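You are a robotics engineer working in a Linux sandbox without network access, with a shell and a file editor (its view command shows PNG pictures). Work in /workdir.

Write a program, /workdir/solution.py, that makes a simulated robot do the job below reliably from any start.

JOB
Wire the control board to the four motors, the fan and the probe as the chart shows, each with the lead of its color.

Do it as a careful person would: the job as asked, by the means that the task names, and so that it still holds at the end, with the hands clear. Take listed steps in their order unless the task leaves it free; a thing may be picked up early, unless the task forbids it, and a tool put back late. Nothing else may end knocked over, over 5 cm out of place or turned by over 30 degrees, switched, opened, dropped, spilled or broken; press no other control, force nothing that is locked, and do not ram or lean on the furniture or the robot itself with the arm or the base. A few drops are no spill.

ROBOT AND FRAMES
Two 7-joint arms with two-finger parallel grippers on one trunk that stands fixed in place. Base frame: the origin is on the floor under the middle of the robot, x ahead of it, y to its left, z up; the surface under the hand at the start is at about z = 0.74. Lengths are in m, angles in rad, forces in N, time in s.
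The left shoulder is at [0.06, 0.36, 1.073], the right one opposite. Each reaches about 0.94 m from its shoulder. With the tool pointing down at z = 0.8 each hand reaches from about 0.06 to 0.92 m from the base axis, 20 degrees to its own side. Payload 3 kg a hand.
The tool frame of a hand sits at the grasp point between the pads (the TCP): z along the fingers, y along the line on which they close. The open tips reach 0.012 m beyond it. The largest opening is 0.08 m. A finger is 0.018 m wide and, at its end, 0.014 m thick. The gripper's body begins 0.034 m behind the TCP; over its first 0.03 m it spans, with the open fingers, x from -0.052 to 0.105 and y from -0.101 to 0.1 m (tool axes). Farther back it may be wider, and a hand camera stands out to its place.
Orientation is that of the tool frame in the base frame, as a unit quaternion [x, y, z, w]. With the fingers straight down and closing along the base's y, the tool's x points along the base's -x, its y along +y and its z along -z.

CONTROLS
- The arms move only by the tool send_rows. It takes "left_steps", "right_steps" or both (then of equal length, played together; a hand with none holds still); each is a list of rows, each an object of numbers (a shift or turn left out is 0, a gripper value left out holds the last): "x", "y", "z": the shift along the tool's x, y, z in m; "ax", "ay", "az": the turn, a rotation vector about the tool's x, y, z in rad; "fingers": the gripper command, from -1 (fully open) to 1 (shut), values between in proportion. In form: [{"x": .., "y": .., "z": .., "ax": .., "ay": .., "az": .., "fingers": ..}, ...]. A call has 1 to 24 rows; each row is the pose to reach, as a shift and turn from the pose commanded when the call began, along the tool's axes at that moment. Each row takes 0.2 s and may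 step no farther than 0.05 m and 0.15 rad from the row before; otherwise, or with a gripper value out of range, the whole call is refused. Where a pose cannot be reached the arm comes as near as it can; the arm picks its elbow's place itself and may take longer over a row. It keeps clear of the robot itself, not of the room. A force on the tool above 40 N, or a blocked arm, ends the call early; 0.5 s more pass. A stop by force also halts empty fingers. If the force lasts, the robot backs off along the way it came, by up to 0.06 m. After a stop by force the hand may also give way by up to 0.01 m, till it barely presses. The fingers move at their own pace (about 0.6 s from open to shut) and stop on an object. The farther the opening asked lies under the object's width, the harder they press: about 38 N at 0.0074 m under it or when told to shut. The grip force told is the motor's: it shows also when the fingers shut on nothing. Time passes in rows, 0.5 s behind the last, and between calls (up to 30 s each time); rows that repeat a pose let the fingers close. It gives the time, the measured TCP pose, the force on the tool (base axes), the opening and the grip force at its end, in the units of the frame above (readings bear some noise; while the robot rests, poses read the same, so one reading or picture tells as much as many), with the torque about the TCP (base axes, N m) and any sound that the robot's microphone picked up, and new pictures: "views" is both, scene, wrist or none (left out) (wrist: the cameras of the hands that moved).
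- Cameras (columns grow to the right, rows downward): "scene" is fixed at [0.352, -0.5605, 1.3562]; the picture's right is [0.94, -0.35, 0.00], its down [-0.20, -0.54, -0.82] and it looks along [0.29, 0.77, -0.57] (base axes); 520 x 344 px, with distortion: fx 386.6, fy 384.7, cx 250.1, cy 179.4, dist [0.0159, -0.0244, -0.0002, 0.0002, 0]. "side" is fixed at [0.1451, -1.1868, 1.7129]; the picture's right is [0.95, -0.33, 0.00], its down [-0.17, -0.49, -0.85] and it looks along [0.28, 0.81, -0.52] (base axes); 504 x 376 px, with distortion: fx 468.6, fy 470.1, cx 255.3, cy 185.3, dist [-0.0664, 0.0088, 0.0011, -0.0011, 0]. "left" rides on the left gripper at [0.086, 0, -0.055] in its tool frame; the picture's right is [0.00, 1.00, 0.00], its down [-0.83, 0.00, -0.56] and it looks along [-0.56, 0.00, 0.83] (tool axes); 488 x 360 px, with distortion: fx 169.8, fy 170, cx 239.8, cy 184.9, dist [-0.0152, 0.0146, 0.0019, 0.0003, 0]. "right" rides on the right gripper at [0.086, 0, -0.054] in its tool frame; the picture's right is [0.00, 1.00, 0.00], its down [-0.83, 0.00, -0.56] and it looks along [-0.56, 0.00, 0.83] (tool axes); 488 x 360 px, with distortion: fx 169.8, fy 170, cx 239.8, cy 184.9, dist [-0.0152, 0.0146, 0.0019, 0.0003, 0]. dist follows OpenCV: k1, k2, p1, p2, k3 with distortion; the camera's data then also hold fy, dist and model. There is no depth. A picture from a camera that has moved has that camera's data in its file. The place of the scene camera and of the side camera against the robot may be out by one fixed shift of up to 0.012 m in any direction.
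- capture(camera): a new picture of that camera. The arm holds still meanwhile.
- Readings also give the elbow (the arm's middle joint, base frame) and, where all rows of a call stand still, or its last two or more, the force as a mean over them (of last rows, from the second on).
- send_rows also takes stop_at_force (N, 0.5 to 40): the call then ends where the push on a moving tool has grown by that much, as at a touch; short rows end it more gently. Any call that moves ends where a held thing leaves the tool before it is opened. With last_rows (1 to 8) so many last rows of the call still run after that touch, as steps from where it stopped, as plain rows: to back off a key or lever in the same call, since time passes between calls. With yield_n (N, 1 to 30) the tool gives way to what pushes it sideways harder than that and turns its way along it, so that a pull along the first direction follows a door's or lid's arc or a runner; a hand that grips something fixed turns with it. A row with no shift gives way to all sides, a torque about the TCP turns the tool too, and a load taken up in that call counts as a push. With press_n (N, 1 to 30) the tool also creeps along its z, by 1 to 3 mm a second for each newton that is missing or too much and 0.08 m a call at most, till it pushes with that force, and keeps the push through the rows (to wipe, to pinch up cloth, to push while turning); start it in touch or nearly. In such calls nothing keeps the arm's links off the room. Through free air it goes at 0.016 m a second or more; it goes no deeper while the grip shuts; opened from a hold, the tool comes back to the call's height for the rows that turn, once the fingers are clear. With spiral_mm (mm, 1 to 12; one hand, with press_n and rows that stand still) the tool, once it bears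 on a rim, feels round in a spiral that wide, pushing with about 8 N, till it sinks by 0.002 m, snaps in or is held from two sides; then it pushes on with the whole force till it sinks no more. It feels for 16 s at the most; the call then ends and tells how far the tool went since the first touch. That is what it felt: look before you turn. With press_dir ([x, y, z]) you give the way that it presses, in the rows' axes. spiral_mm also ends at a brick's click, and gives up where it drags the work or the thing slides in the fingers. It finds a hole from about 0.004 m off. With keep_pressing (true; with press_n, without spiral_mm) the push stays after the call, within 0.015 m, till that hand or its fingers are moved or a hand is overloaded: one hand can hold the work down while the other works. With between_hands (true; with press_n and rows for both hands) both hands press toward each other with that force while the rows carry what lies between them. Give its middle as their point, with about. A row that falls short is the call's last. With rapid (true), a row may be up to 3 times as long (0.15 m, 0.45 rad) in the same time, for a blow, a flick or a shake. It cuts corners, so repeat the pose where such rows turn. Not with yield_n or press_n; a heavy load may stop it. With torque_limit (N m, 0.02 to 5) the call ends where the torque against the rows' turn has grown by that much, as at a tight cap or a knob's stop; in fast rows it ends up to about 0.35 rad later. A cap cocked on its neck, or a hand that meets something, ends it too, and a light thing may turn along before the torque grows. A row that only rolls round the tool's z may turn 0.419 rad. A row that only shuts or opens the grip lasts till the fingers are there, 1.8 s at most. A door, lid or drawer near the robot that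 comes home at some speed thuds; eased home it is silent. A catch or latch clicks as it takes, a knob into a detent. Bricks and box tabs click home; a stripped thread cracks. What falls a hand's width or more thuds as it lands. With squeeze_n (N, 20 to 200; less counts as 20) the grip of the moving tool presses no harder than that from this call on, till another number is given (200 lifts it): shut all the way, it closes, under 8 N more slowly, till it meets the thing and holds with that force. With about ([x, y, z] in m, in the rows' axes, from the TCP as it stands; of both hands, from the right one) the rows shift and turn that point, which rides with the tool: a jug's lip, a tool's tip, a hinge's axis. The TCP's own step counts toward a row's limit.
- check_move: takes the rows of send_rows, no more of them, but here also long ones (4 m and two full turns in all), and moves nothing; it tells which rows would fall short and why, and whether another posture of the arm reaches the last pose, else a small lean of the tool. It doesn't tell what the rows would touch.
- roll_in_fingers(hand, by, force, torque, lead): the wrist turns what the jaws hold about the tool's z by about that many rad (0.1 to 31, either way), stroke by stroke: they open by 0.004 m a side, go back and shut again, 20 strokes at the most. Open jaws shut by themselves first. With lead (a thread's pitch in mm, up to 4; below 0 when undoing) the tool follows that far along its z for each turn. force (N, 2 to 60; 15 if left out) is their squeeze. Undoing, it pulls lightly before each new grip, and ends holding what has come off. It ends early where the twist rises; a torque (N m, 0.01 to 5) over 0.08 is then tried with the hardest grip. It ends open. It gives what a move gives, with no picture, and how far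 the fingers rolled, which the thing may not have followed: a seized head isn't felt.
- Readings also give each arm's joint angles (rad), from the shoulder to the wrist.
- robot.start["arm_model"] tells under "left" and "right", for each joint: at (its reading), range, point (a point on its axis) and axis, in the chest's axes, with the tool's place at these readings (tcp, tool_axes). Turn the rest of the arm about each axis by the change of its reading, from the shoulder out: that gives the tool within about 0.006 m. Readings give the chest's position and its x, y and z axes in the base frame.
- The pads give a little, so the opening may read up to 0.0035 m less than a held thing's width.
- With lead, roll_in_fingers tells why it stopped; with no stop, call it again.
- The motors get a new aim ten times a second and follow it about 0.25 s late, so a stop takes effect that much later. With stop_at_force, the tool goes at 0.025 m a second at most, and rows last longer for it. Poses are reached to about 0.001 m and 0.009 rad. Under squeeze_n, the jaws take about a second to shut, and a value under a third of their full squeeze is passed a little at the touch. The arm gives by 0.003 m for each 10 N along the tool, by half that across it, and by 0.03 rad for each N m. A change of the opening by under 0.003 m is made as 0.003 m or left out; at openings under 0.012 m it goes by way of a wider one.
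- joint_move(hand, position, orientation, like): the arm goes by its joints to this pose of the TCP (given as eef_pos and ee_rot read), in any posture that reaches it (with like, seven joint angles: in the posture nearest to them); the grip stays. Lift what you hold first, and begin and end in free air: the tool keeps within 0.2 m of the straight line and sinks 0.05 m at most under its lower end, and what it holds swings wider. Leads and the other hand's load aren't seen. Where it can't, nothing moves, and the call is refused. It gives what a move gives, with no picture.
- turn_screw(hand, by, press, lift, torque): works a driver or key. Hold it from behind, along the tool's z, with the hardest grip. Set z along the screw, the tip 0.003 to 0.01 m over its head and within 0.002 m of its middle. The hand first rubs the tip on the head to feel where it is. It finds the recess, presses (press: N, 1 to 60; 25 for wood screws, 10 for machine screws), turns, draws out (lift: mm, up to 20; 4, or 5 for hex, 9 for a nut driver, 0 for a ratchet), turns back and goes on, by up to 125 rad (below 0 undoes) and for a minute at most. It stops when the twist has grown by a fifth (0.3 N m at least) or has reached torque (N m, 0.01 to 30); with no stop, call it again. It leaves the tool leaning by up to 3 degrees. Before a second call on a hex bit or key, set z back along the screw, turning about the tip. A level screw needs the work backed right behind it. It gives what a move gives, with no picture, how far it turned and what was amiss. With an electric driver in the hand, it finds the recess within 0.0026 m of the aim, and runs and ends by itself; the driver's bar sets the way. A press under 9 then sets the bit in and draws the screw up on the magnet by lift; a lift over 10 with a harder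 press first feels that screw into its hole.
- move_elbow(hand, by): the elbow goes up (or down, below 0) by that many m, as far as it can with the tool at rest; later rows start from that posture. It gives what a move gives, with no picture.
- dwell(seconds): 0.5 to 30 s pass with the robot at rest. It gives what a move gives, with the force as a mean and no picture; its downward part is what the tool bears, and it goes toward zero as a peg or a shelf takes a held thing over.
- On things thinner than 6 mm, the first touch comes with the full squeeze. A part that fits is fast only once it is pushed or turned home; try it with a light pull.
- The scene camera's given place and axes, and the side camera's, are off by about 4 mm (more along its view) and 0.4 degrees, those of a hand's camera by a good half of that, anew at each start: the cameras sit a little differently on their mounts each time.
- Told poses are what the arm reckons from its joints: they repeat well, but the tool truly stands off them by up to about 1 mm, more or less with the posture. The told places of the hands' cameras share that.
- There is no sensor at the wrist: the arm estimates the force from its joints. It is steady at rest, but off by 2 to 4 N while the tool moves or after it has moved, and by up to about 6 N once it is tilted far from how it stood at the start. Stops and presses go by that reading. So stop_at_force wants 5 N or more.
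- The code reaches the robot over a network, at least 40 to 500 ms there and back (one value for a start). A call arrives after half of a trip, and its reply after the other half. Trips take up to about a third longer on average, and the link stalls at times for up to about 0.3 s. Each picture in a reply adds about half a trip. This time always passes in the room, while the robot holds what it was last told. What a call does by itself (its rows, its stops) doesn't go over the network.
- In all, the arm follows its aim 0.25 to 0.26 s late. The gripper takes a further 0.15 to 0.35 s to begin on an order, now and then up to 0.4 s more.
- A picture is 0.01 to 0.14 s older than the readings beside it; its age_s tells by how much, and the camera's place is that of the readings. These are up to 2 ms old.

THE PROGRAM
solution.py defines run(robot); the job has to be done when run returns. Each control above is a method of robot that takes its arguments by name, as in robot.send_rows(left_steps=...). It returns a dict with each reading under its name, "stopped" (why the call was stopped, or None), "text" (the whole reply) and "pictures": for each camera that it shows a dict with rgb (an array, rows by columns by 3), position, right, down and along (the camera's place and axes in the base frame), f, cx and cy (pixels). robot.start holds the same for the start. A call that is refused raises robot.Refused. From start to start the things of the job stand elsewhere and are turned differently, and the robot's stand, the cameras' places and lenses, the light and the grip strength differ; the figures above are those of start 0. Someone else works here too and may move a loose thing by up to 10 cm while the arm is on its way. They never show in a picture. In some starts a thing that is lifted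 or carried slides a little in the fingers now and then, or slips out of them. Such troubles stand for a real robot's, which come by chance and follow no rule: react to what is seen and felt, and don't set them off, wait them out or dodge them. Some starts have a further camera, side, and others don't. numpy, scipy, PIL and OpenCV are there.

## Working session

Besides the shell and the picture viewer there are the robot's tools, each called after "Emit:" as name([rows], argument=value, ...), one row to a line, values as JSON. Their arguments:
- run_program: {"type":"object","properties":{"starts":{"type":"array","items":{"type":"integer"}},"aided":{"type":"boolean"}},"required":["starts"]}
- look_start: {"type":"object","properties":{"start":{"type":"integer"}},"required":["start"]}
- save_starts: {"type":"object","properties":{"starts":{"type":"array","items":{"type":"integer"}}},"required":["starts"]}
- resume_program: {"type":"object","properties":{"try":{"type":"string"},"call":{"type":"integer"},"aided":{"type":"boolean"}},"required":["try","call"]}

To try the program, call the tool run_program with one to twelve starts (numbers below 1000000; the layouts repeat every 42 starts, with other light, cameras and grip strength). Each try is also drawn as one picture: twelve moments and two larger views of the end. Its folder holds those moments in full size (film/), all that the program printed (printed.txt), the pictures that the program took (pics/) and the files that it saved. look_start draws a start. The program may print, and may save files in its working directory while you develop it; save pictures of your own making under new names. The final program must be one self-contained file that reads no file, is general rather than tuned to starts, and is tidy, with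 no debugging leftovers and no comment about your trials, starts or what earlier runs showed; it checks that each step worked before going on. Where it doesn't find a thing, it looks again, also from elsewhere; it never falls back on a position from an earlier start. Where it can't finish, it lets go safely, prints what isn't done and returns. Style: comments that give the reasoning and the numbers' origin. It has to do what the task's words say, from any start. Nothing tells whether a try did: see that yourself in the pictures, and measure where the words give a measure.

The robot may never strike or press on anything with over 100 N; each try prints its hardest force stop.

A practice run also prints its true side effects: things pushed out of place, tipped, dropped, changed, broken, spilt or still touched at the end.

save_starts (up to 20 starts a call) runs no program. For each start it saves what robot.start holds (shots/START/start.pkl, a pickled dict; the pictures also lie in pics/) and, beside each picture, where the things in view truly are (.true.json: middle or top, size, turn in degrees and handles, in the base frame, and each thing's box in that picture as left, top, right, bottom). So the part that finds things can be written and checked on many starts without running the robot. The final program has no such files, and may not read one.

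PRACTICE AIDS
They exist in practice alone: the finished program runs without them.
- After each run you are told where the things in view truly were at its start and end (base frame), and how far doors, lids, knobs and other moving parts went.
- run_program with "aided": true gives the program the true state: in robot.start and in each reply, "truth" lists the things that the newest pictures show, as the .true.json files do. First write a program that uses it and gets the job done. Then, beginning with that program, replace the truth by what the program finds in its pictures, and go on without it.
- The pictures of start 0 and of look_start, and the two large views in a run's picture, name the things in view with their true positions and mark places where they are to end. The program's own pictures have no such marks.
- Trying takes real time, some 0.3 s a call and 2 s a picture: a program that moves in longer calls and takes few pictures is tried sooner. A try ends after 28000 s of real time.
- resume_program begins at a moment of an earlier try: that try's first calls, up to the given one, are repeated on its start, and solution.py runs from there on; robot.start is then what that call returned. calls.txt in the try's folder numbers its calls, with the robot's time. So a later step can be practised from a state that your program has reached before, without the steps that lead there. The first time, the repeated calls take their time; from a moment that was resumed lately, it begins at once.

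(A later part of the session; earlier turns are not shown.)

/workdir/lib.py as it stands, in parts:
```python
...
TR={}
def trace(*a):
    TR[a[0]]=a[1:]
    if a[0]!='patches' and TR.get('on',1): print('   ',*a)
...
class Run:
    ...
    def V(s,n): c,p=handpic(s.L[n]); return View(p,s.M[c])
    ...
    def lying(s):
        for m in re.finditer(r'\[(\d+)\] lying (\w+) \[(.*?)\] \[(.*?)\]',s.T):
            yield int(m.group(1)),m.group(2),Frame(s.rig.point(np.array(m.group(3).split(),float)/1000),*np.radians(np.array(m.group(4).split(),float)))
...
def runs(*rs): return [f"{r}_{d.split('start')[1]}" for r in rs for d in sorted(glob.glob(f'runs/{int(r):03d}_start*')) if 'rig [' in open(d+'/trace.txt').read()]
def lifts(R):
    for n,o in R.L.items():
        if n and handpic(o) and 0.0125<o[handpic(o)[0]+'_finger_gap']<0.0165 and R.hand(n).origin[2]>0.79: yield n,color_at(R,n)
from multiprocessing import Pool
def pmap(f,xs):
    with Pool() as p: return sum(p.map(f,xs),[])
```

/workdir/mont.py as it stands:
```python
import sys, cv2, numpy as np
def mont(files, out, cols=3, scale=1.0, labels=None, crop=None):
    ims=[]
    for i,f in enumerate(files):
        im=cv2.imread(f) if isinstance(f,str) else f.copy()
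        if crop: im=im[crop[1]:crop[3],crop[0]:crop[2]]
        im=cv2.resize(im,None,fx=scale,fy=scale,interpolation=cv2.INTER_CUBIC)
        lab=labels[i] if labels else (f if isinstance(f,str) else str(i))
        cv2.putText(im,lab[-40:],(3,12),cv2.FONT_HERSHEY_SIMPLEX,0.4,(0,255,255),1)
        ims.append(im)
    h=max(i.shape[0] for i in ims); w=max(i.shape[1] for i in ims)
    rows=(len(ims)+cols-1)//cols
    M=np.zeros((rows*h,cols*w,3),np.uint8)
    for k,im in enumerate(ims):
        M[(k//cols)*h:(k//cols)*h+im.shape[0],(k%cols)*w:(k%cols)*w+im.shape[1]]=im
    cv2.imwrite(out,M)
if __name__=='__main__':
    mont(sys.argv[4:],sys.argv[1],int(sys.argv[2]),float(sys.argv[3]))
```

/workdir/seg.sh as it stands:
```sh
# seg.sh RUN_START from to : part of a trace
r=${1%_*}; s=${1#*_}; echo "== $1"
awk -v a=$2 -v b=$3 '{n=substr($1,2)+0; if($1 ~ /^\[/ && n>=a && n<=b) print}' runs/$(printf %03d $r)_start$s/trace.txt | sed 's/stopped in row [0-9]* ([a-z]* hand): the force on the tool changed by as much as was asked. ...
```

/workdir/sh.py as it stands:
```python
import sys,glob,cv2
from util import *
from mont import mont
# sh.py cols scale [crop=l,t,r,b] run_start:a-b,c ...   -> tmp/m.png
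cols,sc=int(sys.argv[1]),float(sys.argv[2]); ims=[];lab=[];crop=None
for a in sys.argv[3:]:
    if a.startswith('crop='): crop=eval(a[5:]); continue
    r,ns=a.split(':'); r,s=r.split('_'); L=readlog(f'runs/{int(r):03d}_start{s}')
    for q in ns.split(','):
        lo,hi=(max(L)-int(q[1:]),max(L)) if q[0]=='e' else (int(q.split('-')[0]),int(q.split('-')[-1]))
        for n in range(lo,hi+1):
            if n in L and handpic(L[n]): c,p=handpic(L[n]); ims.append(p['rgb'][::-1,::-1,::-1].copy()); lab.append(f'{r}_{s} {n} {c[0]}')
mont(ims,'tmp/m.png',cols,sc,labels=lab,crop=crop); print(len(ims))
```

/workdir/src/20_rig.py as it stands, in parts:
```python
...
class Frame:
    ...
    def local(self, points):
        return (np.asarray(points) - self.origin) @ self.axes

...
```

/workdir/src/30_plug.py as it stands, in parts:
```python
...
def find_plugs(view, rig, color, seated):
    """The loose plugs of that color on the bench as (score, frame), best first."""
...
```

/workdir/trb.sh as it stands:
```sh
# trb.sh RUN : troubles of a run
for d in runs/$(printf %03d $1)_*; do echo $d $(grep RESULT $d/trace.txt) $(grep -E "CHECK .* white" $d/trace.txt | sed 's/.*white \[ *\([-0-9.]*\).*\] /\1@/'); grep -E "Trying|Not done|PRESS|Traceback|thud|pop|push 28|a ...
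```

Emit:
run_program(starts=[44,89,134,178,222,265,309,353,397,442,486,905])

```text
start 44: the program ran to its end; ended at 741 s after 256 calls; force stops 0; side effects: none; picture: runs/021_start44/film.png
truly, at the start (base frame, m): red lead middle [0.509, 0.435, 0.743]; red plug middle [0.632, 0.383, 0.747], turned -99.0 degrees; red plug middle [0.634, 0.445, 0.747], turned -103.0 degrees; yellow lead middle [0.559, 0.517, 0.744]; yellow plug middle [0.688, 0.523, 0.747], turned -75.0 degrees; yellow plug middle [0.673, 0.581, 0.747], turned -75.0 degrees; green lead middle [0.593, 0.248, 0.743]; green plug middle [0.714, 0.2, 0.747], turned -98.0 degrees; green plug middle [0.722, 0.259, 0.747], turned -98.0 degrees; blue lead middle [0.552, 0.101, 0.743]; blue plug middle [0.677, 0.136, 0.747], turned -88.0 degrees; blue plug middle [0.679, 0.076, 0.747], turned -88.0 degrees; orange lead middle [0.51, -0.103, 0.745]; orange plug middle [0.637, -0.094, 0.747], turned -96.0 degrees; orange plug middle [0.632, -0.153, 0.747], turned -97.0 degrees; white lead middle [0.489, -0.025, 0.743]
truly, at the end (base frame, m): red lead middle [0.671, 0.342, 0.76]; red plug middle [0.749, 0.27, 0.77], turned -90.0 degrees; red plug middle [0.749, 0.495, 0.77], turned -88.0 degrees; yellow lead middle [0.648, 0.349, 0.763]; yellow plug middle [0.749, 0.234, 0.77], turned -90.0 degrees; yellow plug middle [0.749, 0.425, 0.77], turned -90.0 degrees; green lead middle [0.626, 0.274, 0.751]; green plug middle [0.749, 0.198, 0.77], turned -90.0 degrees; green plug middle [0.749, 0.355, 0.77], turned -90.0 degrees; blue lead middle [0.625, 0.079, 0.753]; blue plug middle [0.749, 0.162, 0.77], turned -90.0 degrees; blue plug middle [0.749, 0.005, 0.77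], turned -90.0 degrees; orange lead middle [0.627, 0.031, 0.756]; orange plug middle [0.749, 0.126, 0.77], turned -90.0 degrees; orange plug middle [0.749, -0.065, 0.77], turned -90.0 degrees; white lead middle [0.631, -0.016, 0.752]

start 89: the program ran to its end; ended at 618 s after 235 calls; force stops 0; side effects: none; picture: runs/021_start89/film.png
truly, at the start (base frame, m): red lead middle [0.571, 0.408, 0.743]; red plug middle [0.673, 0.328, 0.747], turned -115.0 degrees; red plug middle [0.698, 0.382, 0.747], turned -115.0 degrees; yellow lead middle [0.641, 0.509, 0.743]; yellow plug middle [0.769, 0.486, 0.747], turned -87.0 degrees; yellow plug middle [0.765, 0.546, 0.747], turned -87.0 degrees; green lead middle [0.64, 0.281, 0.744]; green plug middle [0.754, 0.217, 0.747], turned -106.0 degrees; green plug middle [0.771, 0.275, 0.747], turned -106.0 degrees; blue lead middle [0.601, 0.202, 0.743]; blue plug middle [0.727, 0.171, 0.747], turned -117.0 degrees; blue plug middle [0.7, 0.117, 0.747], turned -117.0 degrees; orange lead middle [0.569, -0.17, 0.743]; orange plug middle [0.697, -0.148, 0.747], turned -94.0 degrees; orange plug middle [0.693, -0.208, 0.747], turned -94.0 degrees; white lead middle [0.55, 0.006, 0.743]
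truly, at the end (base frame, m): red lead middle [0.682, 0.37, 0.753]; red plug middle [0.799, 0.27, 0.77], turned -90.0 degrees; red plug middle [0.799, 0.495, 0.77], turned -90.0 degrees; yellow lead middle [0.678, 0.338, 0.755]; yellow plug middle [0.799, 0.234, 0.77], turned -90.0 degrees; yellow plug middle [0.799, 0.425, 0.77], turned -90.0 degrees; green lead middle [0.674, 0.281, 0.752]; green plug middle [0.799, 0.198, 0.77], turned -90.0 degrees; green plug middle [0.799, 0.355, 0.77], turned -90.0 degrees; blue lead middle [0.675, 0.088, 0.752]; blue plug middle [0.799, 0.162, 0.77], turned -90.0 degrees; blue plug middle [0.799, 0.005, 0.769], turned -90.0 degrees; orange lead middle [0.677, 0.034, 0.755]; orange plug middle [0.799, 0.126, 0.77], turned -90.0 degrees; orange plug middle [0.799, -0.065, 0.77], turned -90.0 degrees; white lead middle [0.681, -0.024, 0.752]

start 134: the program ran to its end; ended at 665 s after 278 calls; force stops 0; side effects: none; picture: runs/021_start134/film.png
truly, at the start (base frame, m): red lead middle [0.633, 0.351, 0.743]; red plug middle [0.761, 0.337, 0.747], turned -91.0 degrees; red plug middle [0.754, 0.394, 0.747], turned -81.0 degrees; yellow lead middle [0.635, 0.584, 0.743]; yellow plug middle [0.732, 0.497, 0.747], turned -119.0 degrees; yellow plug middle [0.761, 0.549, 0.747], turned -119.0 degrees; green lead middle [0.59, 0.221, 0.743]; green plug middle [0.698, 0.138, 0.747], turned -123.0 degrees; green plug middle [0.709, 0.193, 0.747], turned -116.0 degrees; blue lead middle [0.584, -0.001, 0.743]; blue plug middle [0.704, 0.048, 0.747], turned -81.0 degrees; blue plug middle [0.712, -0.012, 0.747], turned -81.0 degrees; orange lead middle [0.634, -0.289, 0.743]; orange plug middle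 [0.744, -0.22, 0.747], turned -71.0 degrees; orange plug middle [0.763, -0.277, 0.747], turned -71.0 degrees; white lead middle [0.628, -0.076, 0.744]
truly, at the end (base frame, m): red lead middle [0.681, 0.329, 0.753]; red plug middle [0.799, 0.22, 0.77], turned -90.0 degrees; red plug middle [0.799, 0.445, 0.77], turned -90.0 degrees; yellow lead middle [0.677, 0.277, 0.755]; yellow plug middle [0.799, 0.184, 0.77], turned -90.0 degrees; yellow plug middle [0.799, 0.375, 0.77], turned -90.0 degrees; green lead middle [0.676, 0.224, 0.752]; green plug middle [0.799, 0.148, 0.77], turned -90.0 degrees; green plug middle [0.799, 0.305, 0.77], turned -90.0 degrees; blue lead middle [0.69, 0.052, 0.751]; blue plug middle [0.799, 0.112, 0.77], turned -90.0 degrees; blue plug middle [0.799, -0.045, 0.77], turned -90.0 degrees; orange lead middle [0.677, -0.018, 0.754]; orange plug middle [0.799, 0.076, 0.77], turned -90.0 degrees; orange plug middle [0.799, -0.115, 0.77], turned -90.0 degrees; white lead middle [0.685, -0.068, 0.751]

start 178: the program ran to its end; ended at 684 s after 254 calls; force stops 0; side effects: none; picture: runs/021_start178/film.png
truly, at the start (base frame, m): red lead middle [0.547, 0.407, 0.744]; red plug middle [0.67, 0.37, 0.747], turned -95.0 degrees; red plug middle [0.676, 0.431, 0.747], turned -95.0 degrees; yellow lead middle [0.505, 0.49, 0.744]; yellow plug middle [0.632, 0.507, 0.747], turned -68.0 degrees; yellow plug middle [0.613, 0.564, 0.747], turned -70.0 degrees; green lead middle [0.507, 0.229, 0.744]; green plug middle [0.624, 0.172, 0.747], turned -102.0 degrees; green plug middle [0.637, 0.231, 0.747], turned -103.0 degrees; blue lead middle [0.593, 0.257, 0.743]; blue plug middle [0.719, 0.226, 0.747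], turned -117.0 degrees; blue plug middle [0.692, 0.173, 0.747], turned -117.0 degrees; orange lead middle [0.588, -0.211, 0.743]; orange plug middle [0.703, -0.15, 0.747], turned -75.0 degrees; orange plug middle [0.718, -0.208, 0.747], turned -75.0 degrees; white lead middle [0.594, -0.049, 0.743]
truly, at the end (base frame, m): red lead middle [0.634, 0.368, 0.753]; red plug middle [0.749, 0.27, 0.77], turned -90.0 degrees; red plug middle [0.749, 0.495, 0.77], turned -89.0 degrees; yellow lead middle [0.629, 0.347, 0.754]; yellow plug middle [0.749, 0.234, 0.77], turned -90.0 degrees; yellow plug middle [0.749, 0.425, 0.77], turned -90.0 degrees; green lead middle [0.632, 0.249, 0.752]; green plug middle [0.749, 0.198, 0.77], turned -90.0 degrees; green plug middle [0.749, 0.355, 0.77], turned -89.0 degrees; blue lead middle [0.627, 0.093, 0.753]; blue plug middle [0.749, 0.162, 0.77], turned -90.0 degrees; blue plug middle [0.749, 0.005, 0.77], turned -90.0 degrees; orange lead middle [0.627, 0.033, 0.755]; orange plug middle [0.749, 0.126, 0.77], turned -90.0 degrees; orange plug middle [0.749, -0.065, 0.77], turned -90.0 degrees; white lead middle [0.631, -0.02, 0.752]

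start 222: the program ran to its end; ended at 581 s after 223 calls; force stops 0; side effects: none; picture: runs/021_start222/film.png
truly, at the start (base frame, m): red lead middle [0.556, 0.361, 0.743]; red plug middle [0.685, 0.342, 0.747], turned -85.0 degrees; red plug middle [0.68, 0.401, 0.747], turned -85.0 degrees; yellow lead middle [0.544, 0.507, 0.743]; yellow plug middle [0.663, 0.454, 0.747], turned -101.0 degrees; yellow plug middle [0.674, 0.513, 0.747], turned -101.0 degrees; green lead middle [0.523, 0.168, 0.744]; green plug middle [0.645, 0.181, 0.747], turned -69.0 degrees; green plug middle [0.636, 0.243, 0.747], turned -73.0 degrees; blue lead middle [0.575, 0.166, 0.743]; blue plug middle [0.701, 0.199, 0.747], turned -89.0 degrees; blue plug middle [0.702, 0.14, 0.747], turned -89.0 degrees; orange lead middle [0.466, -0.082, 0.743]; orange plug middle [0.588, -0.128, 0.747], turned -125.0 degrees; orange plug middle [0.553, -0.178, 0.747], turned -124.0 degrees; white lead middle [0.52, -0.067, 0.743]
truly, at the end (base frame, m): red lead middle [0.634, 0.367, 0.753]; red plug middle [0.749, 0.27, 0.77], turned -90.0 degrees; red plug middle [0.749, 0.495, 0.77], turned -90.0 degrees; yellow lead middle [0.629, 0.349, 0.755]; yellow plug middle [0.749, 0.234, 0.77], turned -90.0 degrees; yellow plug middle [0.749, 0.425, 0.77], turned -90.0 degrees; green lead middle [0.628, 0.258, 0.752]; green plug middle [0.749, 0.198, 0.77], turned -90.0 degrees; green plug middle [0.749, 0.355, 0.77], turned -90.0 degrees; blue lead middle [0.625, 0.08, 0.753]; blue plug middle [0.749, 0.162, 0.77], turned -90.0 degrees; blue plug middle [0.749, 0.005, 0.77], turned -90.0 degrees; orange lead middle [0.627, 0.033, 0.755]; orange plug middle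 [0.749, 0.126, 0.77], turned -90.0 degrees; orange plug middle [0.749, -0.065, 0.77], turned -90.0 degrees; white lead middle [0.631, -0.02, 0.752]

start 265: the program ran to its end; ended at 717 s after 294 calls; force stops 0; side effects: none; picture: runs/021_start265/film.png
truly, at the start (base frame, m): red lead middle [0.527, 0.254, 0.742]; red plug middle [0.652, 0.288, 0.747], turned -62.0 degrees; red plug middle [0.624, 0.341, 0.747], turned -62.0 degrees; yellow lead middle [0.537, 0.457, 0.743]; yellow plug middle [0.657, 0.406, 0.747], turned -100.0 degrees; yellow plug middle [0.667, 0.465, 0.747], turned -100.0 degrees; green lead middle [0.637, 0.268, 0.743]; green plug middle [0.745, 0.204, 0.747], turned -113.0 degrees; green plug middle [0.769, 0.259, 0.747], turned -113.0 degrees; blue lead middle [0.599, 0.012, 0.743]; blue plug middle [0.685, 0.108, 0.747], turned -54.0 degrees; blue plug middle [0.72, 0.06, 0.747], turned -57.0 degrees; orange lead middle [0.627, -0.189, 0.743]; orange plug middle [0.755, -0.21, 0.747], turned -109.0 degrees; orange plug middle [0.732, -0.264, 0.747], turned -113.0 degrees; white lead middle [0.592, -0.123, 0.744]
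truly, at the end (base frame, m): red lead middle [0.684, 0.315, 0.753]; red plug middle [0.799, 0.22, 0.769], turned -90.0 degrees; red plug middle [0.799, 0.445, 0.77], turned -90.0 degrees; yellow lead middle [0.678, 0.294, 0.754]; yellow plug middle [0.799, 0.184, 0.77], turned -90.0 degrees; yellow plug middle [0.799, 0.375, 0.77], turned -90.0 degrees; green lead middle [0.685, 0.196, 0.753]; green plug middle [0.799, 0.148, 0.77], turned -90.0 degrees; green plug middle [0.799, 0.305, 0.77], turned -90.0 degrees; blue lead middle [0.675, 0.038, 0.751]; blue plug middle [0.799, 0.112, 0.77], turned -90.0 degrees; blue plug middle [0.799, -0.045, 0.769], turned -90.0 degrees; orange lead middle [0.677, -0.019, 0.754]; orange plug middle [0.799, 0.076, 0.77], turned -90.0 degrees; orange plug middle [0.8, -0.115, 0.77], turned -90.0 degrees; white lead middle [0.681, -0.069, 0.753]

start 309: the program ran to its end; ended at 600 s after 245 calls; force stops 0; side effects: none; picture: runs/021_start309/film.png
truly, at the start (base frame, m): red lead middle [0.579, 0.389, 0.743]; red plug middle [0.708, 0.374, 0.747], turned -83.0 degrees; red plug middle [0.701, 0.434, 0.747], turned -83.0 degrees; yellow lead middle [0.461, 0.63, 0.742]; yellow plug middle [0.56, 0.546, 0.747], turned -117.0 degrees; yellow plug middle [0.587, 0.6, 0.747], turned -117.0 degrees; green lead middle [0.566, 0.202, 0.743]; green plug middle [0.688, 0.246, 0.747], turned -57.0 degrees; green plug middle [0.655, 0.296, 0.747], turned -57.0 degrees; blue lead middle [0.581, 0.121, 0.744]; blue plug middle [0.686, 0.161, 0.747], turned -59.0 degrees; blue plug middle [0.717, 0.11, 0.747], turned -59.0 degrees; orange lead middle [0.63, -0.229, 0.743]; orange plug middle [0.735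, -0.153, 0.747], turned -67.0 degrees; orange plug middle [0.758, -0.208, 0.747], turned -67.0 degrees; white lead middle [0.473, -0.005, 0.742]
truly, at the end (base frame, m): red lead middle [0.631, 0.431, 0.752]; red plug middle [0.749, 0.32, 0.77], turned -90.0 degrees; red plug middle [0.749, 0.545, 0.77], turned -90.0 degrees; yellow lead middle [0.627, 0.376, 0.755]; yellow plug middle [0.749, 0.284, 0.77], turned -90.0 degrees; yellow plug middle [0.749, 0.475, 0.77], turned -90.0 degrees; green lead middle [0.625, 0.322, 0.753]; green plug middle [0.749, 0.248, 0.77], turned -90.0 degrees; green plug middle [0.749, 0.405, 0.77], turned -90.0 degrees; blue lead middle [0.633, 0.166, 0.753]; blue plug middle [0.749, 0.212, 0.77], turned -90.0 degrees; blue plug middle [0.749, 0.055, 0.77], turned -90.0 degrees; orange lead middle [0.627, 0.081, 0.754]; orange plug middle [0.749, 0.176, 0.77], turned -90.0 degrees; orange plug middle [0.749, -0.015, 0.77], turned -90.0 degrees; white lead middle [0.631, 0.028, 0.752]

start 353: the program ran to its end; ended at 541 s after 216 calls; force stops 0; side effects: none; picture: runs/021_start353/film.png
truly, at the start (base frame, m): red lead middle [0.586, 0.304, 0.743]; red plug middle [0.713, 0.332, 0.747], turned -67.0 degrees; red plug middle [0.686, 0.385, 0.747], turned -63.0 degrees; yellow lead middle [0.495, 0.593, 0.743]; yellow plug middle [0.582, 0.498, 0.747], turned -124.0 degrees; yellow plug middle [0.616, 0.547, 0.747], turned -124.0 degrees; green lead middle [0.564, 0.185, 0.743]; green plug middle [0.692, 0.199, 0.747], turned -75.0 degrees; green plug middle [0.679, 0.236, 0.747], turned -77.0 degrees; blue lead middle [0.577, 0.058, 0.747]; blue plug middle [0.69, 0.124, 0.747],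 turned -74.0 degrees; blue plug middle [0.707, 0.067, 0.747], turned -74.0 degrees; orange lead middle [0.519, -0.08, 0.744]; orange plug middle [0.645, -0.113, 0.747], turned -118.0 degrees; orange plug middle [0.617, -0.166, 0.747], turned -117.0 degrees; white lead middle [0.475, -0.03, 0.743]
truly, at the end (base frame, m): red lead middle [0.631, 0.381, 0.752]; red plug middle [0.749, 0.27, 0.77], turned -90.0 degrees; red plug middle [0.749, 0.495, 0.77], turned -90.0 degrees; yellow lead middle [0.627, 0.326, 0.755]; yellow plug middle [0.749, 0.234, 0.77], turned -90.0 degrees; yellow plug middle [0.749, 0.425, 0.77], turned -90.0 degrees; green lead middle [0.625, 0.273, 0.753]; green plug middle [0.749, 0.198, 0.77], turned -90.0 degrees; green plug middle [0.749, 0.355, 0.77], turned -90.0 degrees; blue lead middle [0.625, 0.084, 0.753]; blue plug middle [0.749, 0.162, 0.77], turned -90.0 degrees; blue plug middle [0.749, 0.005, 0.77], turned -90.0 degrees; orange lead middle [0.653, 0.028, 0.762]; orange plug middle [0.749, -0.065, 0.77], turned -90.0 degrees; orange plug middle [0.749, 0.126, 0.77], turned -90.0 degrees; white lead middle [0.631, -0.021, 0.753]

start 397: the program ran to its end; ended at 594 s after 220 calls; force stops 0; side effects: none; picture: runs/021_start397/film.png
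truly, at the start (base frame, m): red lead middle [0.64, 0.521, 0.743]; red plug middle [0.748, 0.449, 0.747], turned -110.0 degrees; red plug middle [0.769, 0.505, 0.747], turned -110.0 degrees; yellow lead middle [0.624, 0.663, 0.743]; yellow plug middle [0.715, 0.571, 0.747], turned -122.0 degrees; yellow plug middle [0.747, 0.622, 0.747], turned -122.0 degrees; green lead middle [0.608, 0.4, 0.743]; green plug middle [0.707, 0.316, 0.747], turned -117.0 degrees; green plug middle [0.734, 0.37, 0.747], turned -117.0 degrees; blue lead middle [0.623, 0.107, 0.743]; blue plug middle [0.747, 0.143, 0.747], turned -87.0 degrees; blue plug middle [0.75, 0.083, 0.747], turned -87.0 degrees; orange lead middle [0.649, -0.093, 0.743]; orange plug middle [0.775, -0.06, 0.747], turned -88.0 degrees; orange plug middle [0.776, -0.12, 0.747], turned -89.0 degrees; white lead middle [0.56, -0.005, 0.743]
truly, at the end (base frame, m): red lead middle [0.681, 0.43, 0.754]; red plug middle [0.799, 0.32, 0.77], turned -90.0 degrees; red plug middle [0.799, 0.545, 0.77], turned -90.0 degrees; yellow lead middle [0.677, 0.377, 0.755]; yellow plug middle [0.799, 0.284, 0.77], turned -90.0 degrees; yellow plug middle [0.799, 0.475, 0.77], turned -90.0 degrees; green lead middle [0.675, 0.33, 0.752]; green plug middle [0.799, 0.248, 0.77], turned -90.0 degrees; green plug middle [0.799, 0.405, 0.77], turned -90.0 degrees; blue lead middle [0.676, 0.13, 0.752]; blue plug middle [0.799, 0.212, 0.77], turned -90.0 degrees; blue plug middle [0.799, 0.055, 0.77], turned -90.0 degrees; orange lead middle [0.677, 0.082, 0.754]; orange plug middle [0.799, 0.176, 0.77], turned -90.0 degrees; orange plug middle [0.799, -0.015, 0.769], turned -90.0 degrees; white lead middle [0.681, 0.025, 0.754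]

start 442: the program ran to its end; ended at 529 s after 214 calls; force stops 0; side effects: none; picture: runs/021_start442/film.png
truly, at the start (base frame, m): red lead middle [0.629, 0.348, 0.743]; red plug middle [0.747, 0.294, 0.747], turned -101.0 degrees; red plug middle [0.759, 0.353, 0.747], turned -101.0 degrees; yellow lead middle [0.605, 0.547, 0.743]; yellow plug middle [0.726, 0.5, 0.747], turned -98.0 degrees; yellow plug middle [0.734, 0.559, 0.747], turned -98.0 degrees; green lead middle [0.574, 0.242, 0.743]; green plug middle [0.693, 0.19, 0.747], turned -100.0 degrees; green plug middle [0.704, 0.249, 0.747], turned -100.0 degrees; blue lead middle [0.559, 0.118, 0.743]; blue plug middle [0.689, 0.123, 0.747], turned -101.0 degrees; blue plug middle [0.677, 0.064, 0.747], turned -101.0 degrees; orange lead middle [0.536, -0.152, 0.743]; orange plug middle [0.664, -0.175, 0.747], turned -113.0 degrees; orange plug middle [0.641, -0.23, 0.747], turned -113.0 degrees; white lead middle [0.625, -0.178, 0.748]
truly, at the end (base frame, m): red lead middle [0.681, 0.331, 0.753]; red plug middle [0.799, 0.22, 0.77], turned -90.0 degrees; red plug middle [0.799, 0.445, 0.77], turned -90.0 degrees; yellow lead middle [0.677, 0.277, 0.755]; yellow plug middle [0.799, 0.184, 0.77], turned -90.0 degrees; yellow plug middle [0.799, 0.375, 0.77], turned -90.0 degrees; green lead middle [0.675, 0.222, 0.752]; green plug middle [0.799, 0.148, 0.77], turned -90.0 degrees; green plug middle [0.799, 0.305, 0.77], turned -90.0 degrees; blue lead middle [0.675, 0.037, 0.753]; blue plug middle [0.799, 0.112, 0.77], turned -90.0 degrees; blue plug middle [0.799, -0.045, 0.77], turned -90.0 degrees; orange lead middle [0.677, -0.017, 0.755]; orange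 plug middle [0.799, 0.076, 0.77], turned -90.0 degrees; orange plug middle [0.799, -0.115, 0.77], turned -90.0 degrees; white lead middle [0.68, -0.075, 0.755]

start 486: the program ran to its end; ended at 570 s after 227 calls; force stops 0; side effects: none; picture: runs/021_start486/film.png
truly, at the start (base frame, m): red lead middle [0.623, 0.379, 0.743]; red plug middle [0.728, 0.307, 0.747], turned -108.0 degrees; red plug middle [0.754, 0.362, 0.747], turned -111.0 degrees; yellow lead middle [0.573, 0.427, 0.744]; yellow plug middle [0.697, 0.468, 0.747], turned -58.0 degrees; yellow plug middle [0.664, 0.519, 0.747], turned -57.0 degrees; green lead middle [0.609, 0.18, 0.744]; green plug middle [0.741, 0.184, 0.747], turned -73.0 degrees; green plug middle [0.721, 0.242, 0.747], turned -79.0 degrees; blue lead middle [0.593, 0.153, 0.743]; blue plug middle [0.719, 0.102, 0.747], turned -118.0 degrees; blue plug middle [0.678, 0.066, 0.747], turned -122.0 degrees; orange lead middle [0.505, -0.222, 0.741]; orange plug middle [0.63, -0.188, 0.747], turned -89.0 degrees; orange plug middle [0.632, -0.249, 0.747], turned -88.0 degrees; white lead middle [0.627, -0.155, 0.743]
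truly, at the end (base frame, m): red lead middle [0.681, 0.335, 0.752]; red plug middle [0.799, 0.22, 0.77], turned -91.0 degrees; red plug middle [0.799, 0.445, 0.77], turned -90.0 degrees; yellow lead middle [0.677, 0.277, 0.755]; yellow plug middle [0.799, 0.184, 0.77], turned -90.0 degrees; yellow plug middle [0.799, 0.375, 0.77], turned -90.0 degrees; green lead middle [0.681, 0.202, 0.752]; green plug middle [0.799, 0.148, 0.77], turned -90.0 degrees; green plug middle [0.799, 0.305, 0.77], turned -90.0 degrees; blue lead middle [0.676, 0.044, 0.753]; blue plug middle [0.798, 0.112, 0.77], turned -90.0 degrees; blue plug middle [0.799, -0.045, 0.77], turned -90.0 degrees; orange lead middle [0.677, -0.017, 0.755]; orange plug middle [0.799, 0.076, 0.77], turned -90.0 degrees; orange plug middle [0.799, -0.115, 0.77], turned -90.0 degrees; white lead middle [0.681, -0.079, 0.752]

start 905: the program ran to its end; ended at 574 s after 240 calls; force stops 0; side effects: none; picture: runs/021_start905/film.png
truly, at the start (base frame, m): red lead middle [0.528, 0.329, 0.743]; red plug middle [0.656, 0.305, 0.747], turned -87.0 degrees; red plug middle [0.653, 0.365, 0.747], turned -87.0 degrees; yellow lead middle [0.632, 0.546, 0.743]; yellow plug middle [0.759, 0.515, 0.747], turned -90.0 degrees; yellow plug middle [0.759, 0.575, 0.747], turned -90.0 degrees; green lead middle [0.579, 0.127, 0.743]; green plug middle [0.712, 0.133, 0.747], turned -65.0 degrees; green plug middle [0.687, 0.187, 0.747], turned -65.0 degrees; blue lead middle [0.596, 0.019, 0.744]; blue plug middle [0.723, 0.052, 0.747], turned -93.0 degrees; blue plug middle [0.72, -0.008, 0.747], turned -93.0 degrees; orange lead middle [0.505, -0.099, 0.743]; orange plug middle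 [0.635, -0.093, 0.747], turned -100.0 degrees; orange plug middle [0.624, -0.152, 0.747], turned -100.0 degrees; white lead middle [0.488, 0.031, 0.743]
truly, at the end (base frame, m): red lead middle [0.631, 0.331, 0.751]; red plug middle [0.749, 0.22, 0.77], turned -90.0 degrees; red plug middle [0.749, 0.445, 0.77], turned -90.0 degrees; yellow lead middle [0.627, 0.277, 0.754]; yellow plug middle [0.749, 0.184, 0.77], turned -90.0 degrees; yellow plug middle [0.749, 0.375, 0.77], turned -90.0 degrees; green lead middle [0.626, 0.236, 0.753]; green plug middle [0.749, 0.148, 0.77], turned -90.0 degrees; green plug middle [0.749, 0.305, 0.77], turned -90.0 degrees; blue lead middle [0.626, 0.02, 0.751]; blue plug middle [0.749, 0.112, 0.77], turned -89.0 degrees; blue plug middle [0.749, -0.045, 0.77], turned -90.0 degrees; orange lead middle [0.627, -0.027, 0.754]; orange plug middle [0.749, 0.076, 0.77], turned -90.0 degrees; orange plug middle [0.749, -0.115, 0.77], turned -90.0 degrees; white lead middle [0.637, -0.05, 0.754]
```

```bash
cd /workdir; cp -r src tmp/src_run21; bash trb.sh 21; python t_gr.py 21 | sort -n
```

```text
runs/021_start134 [278] RESULT 12 15 665.0 -1.7@0.52 0.1@0.79
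[266] PRESS -0.09 0.0073
runs/021_start178 [254] RESULT 12 15 684.3 0.8@0.63 -0.2@0.82
[125] Trying again: the fingers shut on nothing.
runs/021_start222 [223] RESULT 12 13 580.7 0.@0.69 -0.8@0.6
runs/021_start265 [294] RESULT 12 16 716.9 -0.4@0.6 -0.5@0.78
[39] push 28 True [-0.1  1.   1.5]
[150] Trying again: another cord is caught between the fingers.
runs/021_start309 [245] RESULT 12 14 600.3 0.3@0.59 0.1@0.79
runs/021_start353 [216] RESULT 12 12 540.4 -0.4@0.75 -0.7@0.81
runs/021_start397 [220] RESULT 12 12 594.0 0.5@0.62 0.2@0.72
runs/021_start44 [256] RESULT 12 15 740.3 0.1@0.58 -0.5@0.78
runs/021_start442 [214] RESULT 12 12 528.9 0.4@0.6 -0.7@0.8
runs/021_start486 [227] RESULT 12 13 569.8 1.5@0.64 0.7@0.84
runs/021_start89 [235] RESULT 12 13 617.6 0.8@0.52 -0.9@0.79
[172] push 28 True [-1.4  0.8  0.9]
runs/021_start905 [240] RESULT 12 14 574.3 0.5@0.6 -0.3@0.64
 -0.5 -0.4 -0.4 -0.4 -0.4 -0.4 -0.4 -0.3 -0.3 -0.3 -0.2 -0.2 -0.2 -0.1
 -0.1 -0.1 -0.1 -0.   0.  -0.   0.  -0.   0.  -0.  -0.  -0. ]
0.0 {'ok': 125, 'put': 1}
[-1.7 -0.9 -0.8 -0.7 -0.7 -0.7 -0.7 -0.7 -0.7 -0.6 -0.5 -0.5 -0.5 -0.5
0.1 {'ok': 3}
0.25 {'ok': 2}
0.35 {'ok': 2}
0.45 ok 0.0155 021_start397:196
0.45 put 0.0151 021_start134:144
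0.5 {'ok': 1}
0.6 {'ok': 1}
0.75 ok 0.0153 021_start265:202
0.85 {'ok': 2}
0.88 ok 0.015 021_start353:109
0.88 ok 0.0152 021_start905:170
0.95 {'ok': 3}
1.0 ok 0.0152 021_start89:158
1.08 put 0.0162 021_start134:179
2.5 another cord is caught between 0.0151 021_start265:140
9 {'put': 15, 'the fingers shut on nothing.': 1}
144 [ 0.2625     -0.15555556  0.0375    ] [0.52834582 0.39612319 0.33330729] -0.2964475431438542
```

```bash
cd /workdir && cat > seq.sh <<'EOF'
W=150 bash seg.sh $1 0 999 | grep -E "CONNECT|lying|grip|gap|put|Trying" | sed 's/^\[[0-9]*\] \(grip\|gap\|put\|CONNECT\)/\1/; s/lying [a-z]*//; s/\(grip [A-Za-z]* [0-9.]*\).*/\1/' | tr '\n' ' ' | sed 's/CONNECT/\n/g' | sed 's/  */ /g' | cut -c1-200; echo
EOF
bash seq.sh 21_353; grep -B2 "CONNECT orange" runs/021_start353/trace.txt | cut -c1-330; bash seq.sh 21_44; ls runs/021_start44/film; python - <<'EOF'
import glob,cv2,numpy as np
rows=[]
for s in (353,44):
    f=sorted(glob.glob(f'runs/021_start{s}/film/*')); rows.append(np.hstack([cv2.resize(cv2.imread(f[i]),(560,370)) for i in (0,6,11)]))
cv2.imwrite('tmp/m.png',np.vstack(rows))
EOF
```

```text
 red 0.09 left [16] [-49.4 149.8 -23.3] [22.6 -2.1 -0.2] 0.95 0.95 grip True 0.0 gap 0.015 
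 red 0.32 left [31] [-76.3 202.6 -23.1] [24.5 -2.8 -1.3] 0.94 0.97 grip True 0.0 gap 0.015 
 green 0.018 left [47] [-70. 17.3 -23.8] [14.5 -2.3 -0.4] 0.98 0.97 grip True 0.0 gap 0.015 
 green 0.17 left [64] [-80.3 57.8 -24. ] [ 2.8 -2. 1.6] 0.98 0.87 grip True 0.95 gap 0.0152 
 blue -0.018 left [79] [-73.2 -57.4 -22.7] [15.8 -3.8 -0.3] 0.89 0.91 grip True 0.0 gap 0.015 
 blue -0.17 left [94] [ -52.7 -116. -23.2] [-1.5 -3. 0.3] 0.9 0.94 grip True 0.0 gap 0.015 
 white -0.09 left [109] [-165.9 -167.3 -22.6] [ 4.5 -0.4 -2.3] 0.95 0.88 grip True 0.88 gap 0.015 
 white -0.32 right [125] [-156.3 -254.1 -22.6] [-31.1 -1.8 0.2] 0.95 0.99 grip True 0.0 gap 0.015 
 orange -0.054 left [143] [-145.9 -344. -23. ] [-28.5 -2.2 -0.1] 0.92 1.0 grip True 0.0 gap 0.015 
 orange -0.24 right [160] [-121. -249.5 -21.9] [-66.3 -4.3 -0. ] 0.87 0.95 grip True 0.0 gap 0.015 
 yellow 0.054 left [176] [-180.2 320.4 -23. ] [-34.7 -2.3 0.2] 0.9 0.97 grip True 0.0 gap 0.015 
 yellow 0.24 left [192] [-138.2 348.1 -23.4] [72.7 0.3 1.3] 0.91 1.0 grip True 0.0 gap 0.015 

[135] push 30 True [8.8 0.1 0.3]
[138] scan [('orange', -145, -344, -27, 89), ('orange', -115, -291, -29, 56), ('yellow', -179, 321, -38, 99), ('yellow', -145, 369, -34, 97)] {('blue', 'white'): 3, ('white', 'orange'): 10}
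[139] CONNECT orange -0.054 left
--
[153] push 30 True [ 9.3  0.2 -0.6]
[156] scan [('orange', -118, -249, -71, 85), ('yellow', -179, 321, -38, 99), ('yellow', -145, 369, -34, 97)] {('blue', 'white'): 3, ('white', 'orange'): 10}
[157] CONNECT orange -0.24 right

 green 0.018 left [15] [-48.5 20. -23.8] [-8.5 -1.1 0.2] 0.98 0.96 grip True 0.0 gap 0.0149 
 green 0.17 left [30] [-39.8 79.4 -24. ] [-9.3 -1.2 0.8] 0.97 0.88 grip True 0.0 gap 0.0151 
 blue -0.018 left [44] [-85.3 -44.7 -23.5] [ 2.1 -1.6 1.4] 0.92 0.97 grip True 0.0 gap 0.0149 
 blue -0.17 left [59] [ -83.2 -104.7 -23.3] [ 1.5 -2.1 1.7] 0.92 0.97 grip True 0.0 gap 0.0149 
 red 0.32 left [73] [-128.1 265.4 -23. ] [-12.9 -3.6 1.1] 0.92 0.99 grip True 0.0 gap 0.0149 
 red 0.09 left [88] [-129.5 203.4 -23.4] [-10.3 -2.5 0.4] 0.94 1.0 grip True 0.0 gap 0.0149 
 orange -0.054 left [102] [-125.5 -273.8 -22.8] [-6.9 -2. 0.2] 0.94 0.98 grip True 0.0 gap 0.0149 
 orange -0.24 right [119] [-128.7 -328.4 -23.9] [-60. -0.9 0.6] 0.91 0.98 grip True 0.0 gap 0.0149 
 white -0.09 left [135] [-150.5 -160.2 -22.7] [ 8.2 -1.5 0.2] 0.77 0.78 grip False 1.72 gap 0.0023 put [-183. -135.2 -12. ] 3.98 0.14 
 white -0.09 left [152] [-119.6 -123.7 -23.2] [16. -0.6 0. ] 0.98 0.98 grip True 0.0 gap 0.0149 
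 white -0.32 right [167] [-125.2 -233.6 -23.8] [-26.5 -1.3 0.9] 0.6 0.7 grip False 1.8 gap 0.0021 put [-202.9 -229.3 -12. ] -31.42 0.13 
 white -0.32 right [186] [-142.5 -276. -23.2] [-49.5 -0.3 -0.4] 0.94 0.81 grip True 0.0 gap 0.0149 
 yellow 0.054 left [203] [-72.7 340.5 -23.3] [25.1 -1.3 0.1] 0.92 0.97 grip False 1.48 gap 0.0032 put [-133.4 339.7 -12. ] 17.76 0.43 
 yellow 0.054 left [217] [-95.1 355.2 -23.2] [38.1 -1.7 1.8] 0.93 1.0 grip True 0.0 gap 0.0149 
 yellow 0.24 left [233] [-92.9 381.4 -22.8] [70. -0. 0.8] 0.93 0.95 grip True 0.0 gap 0.0149 

00_0s.png
01_26s.png
02_71s.png
03_96s.png
04_129s.png
05_164s.png
06_234s.png
07_295s.png
08_374s.png
09_467s.png
10_643s.png
11_741s.png
```

View /workdir/tmp/m.png

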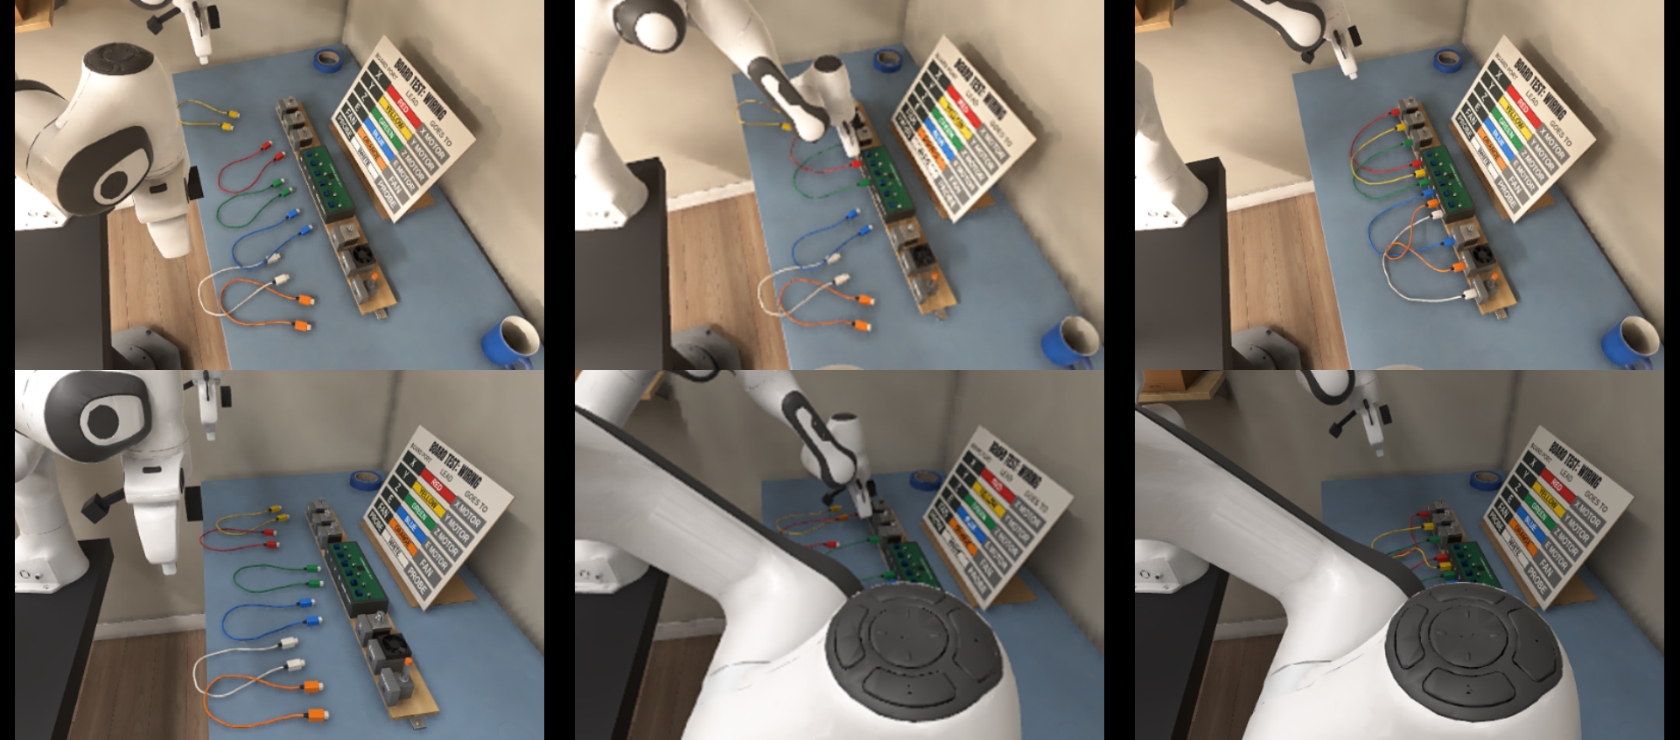

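```bash
cd /workdir && cat > t_x.py <<'EOF'
from lib import *
TR['on']=0
R=Run('21_353')
for n in (138,140,141):
    print(n,[(round(s,2),(R.rig.local(p.origin)*1000).round().tolist(),round(np.degrees(p.yaw))) for s,p in find_plugs(R.V(n),R.rig,'orange',[])])
# how often did inspect need an extra look?
for name in runs(11,17,18,21):
    r,s=name.split('_'); T=open(f'runs/{int(r):03d}_start{s}/trace.txt').read()
    for m in re.finditer(r'(\[\d+\] scan .*)\n\[(\d+)\] CONNECT (\w+) (\S+).*\n\[(\d+)\] (lying.*|Trying.*)',T):
        if int(m.group(5))-int(m.group(2))!=3: print(name,m.group(2,3,4,5,6),re.findall(rf"\('{m.group(3)}'.*?\)",m.group(1)))
EOF
python t_x.py; python sh.py 2 1.5 21_353:138,140; bash seg.sh 21_265 31 39 | grep -v STOP;  bash seg.sh 21_89 158 172 | grep -v STOP
```

```text
138 [(np.float32(0.89), [-146.0, -343.0, -23.0], -27), (np.float32(0.56), [-115.0, -291.0, -23.0], -29)]
140 [(np.float32(0.95), [-145.0, -343.0, -23.0], -30)]
141 [(np.float32(0.96), [-145.0, -344.0, -23.0], -30), (np.float32(0.67), [-114.0, -291.0, -23.0], -30)]
11_18 ('206', 'white', '-0.32', '207', 'Trying again: the plug is no longer there.') ["('white', 78, -419, 139, 66)", "('white', -130, -45, 75, 66)", "('white', 'orange')"]
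11_18 ('217', 'white', '-0.32', '218', 'Trying again: the plug is no longer there.') ["('white', -130, -45, 75, 69)", "('white', 80, -421, 135, 63)", "('white', 'orange')"]
11_18 ('268', 'white', '-0.32', '269', 'Trying again: the plug is no longer there.') ["('white', 78, -420, 139, 64)", "('white', -126, -28, -37, 52)", "('white', 'orange')"]
11_18 ('289', 'white', '-0.32', '291', 'Trying again: the plug is no longer there.') ["('white', -136, -128, 56, 90)", "('white', 78, -389, 87, 68)", "('white', 'orange')"]
21_353 ('139', 'orange', '-0.054', '143', 'lying orange [-145.9 -344.   -23. ] [-28.5  -2.2  -0.1] 0.92 1.0') ["('orange', -145, -344, -27, 89)", "('orange', -115, -291, -29, 56)"]
2
== 21_265
[33] held [-1.4  0.   2.1] [0.2 3.3 0.5] 0.53 socket [-0.   0.2  0.4] 0.83
[35] push 16 False [ 0.1 -0.1  0.5]
[37] held [-0.8 -0.1  0.8] [ 0.3 -0.9  0.6] 0.5 socket [-0.   0.2  0.2] 0.8
[39]      left [14.  -0.5  0.4] [-0.1, 1.0, 1.5] 0.0151 ['the left tool went since the first touch: [0.0068, -0.0001, 0.0008]', 'heard: snap', 'stopped in row 4 (left hand): it sank and bears again, or is held from two sides; the 
[39] push 28 True [-0.1  1.   1.5]
== 21_89
[158] lying red [-138.4  149.6  -23.7] [-25.3  -3.4  -0.1] 0.84 0.83
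[158] grip True 1.0 [ 0.  11.6  0. ]
[161] gap 0.0152
[164] held [-2.9  0.   3.6] [ 0.7  9.4 -0.5] 0.94 socket [-0.   0.2  1.2] 0.53
[166] push 16 False [ 3.5  0.1 -0.5]
[167] push 30 False [ 5.6  0.2 -0.2]
[168] push 30 False [ 5.6  0.2 -0.4]
[170] held [-1.9 -0.2  2.9] [ 0.6 10.2 -0.9] 0.97 socket [-0.   0.2  2. ] 0.46
[172]      left [13.8  0.2  0. ] [-1.4, 0.8, 0.9] 0.015 ['the left tool went since the first touch: [0.0073, -0.0001, 0.0013]', 'heard: snap', 'stopped in row 4 (left hand): it sank and bears again, or is held from two sides; the 
[172] push 28 True [-1.4  0.8  0.9]
```

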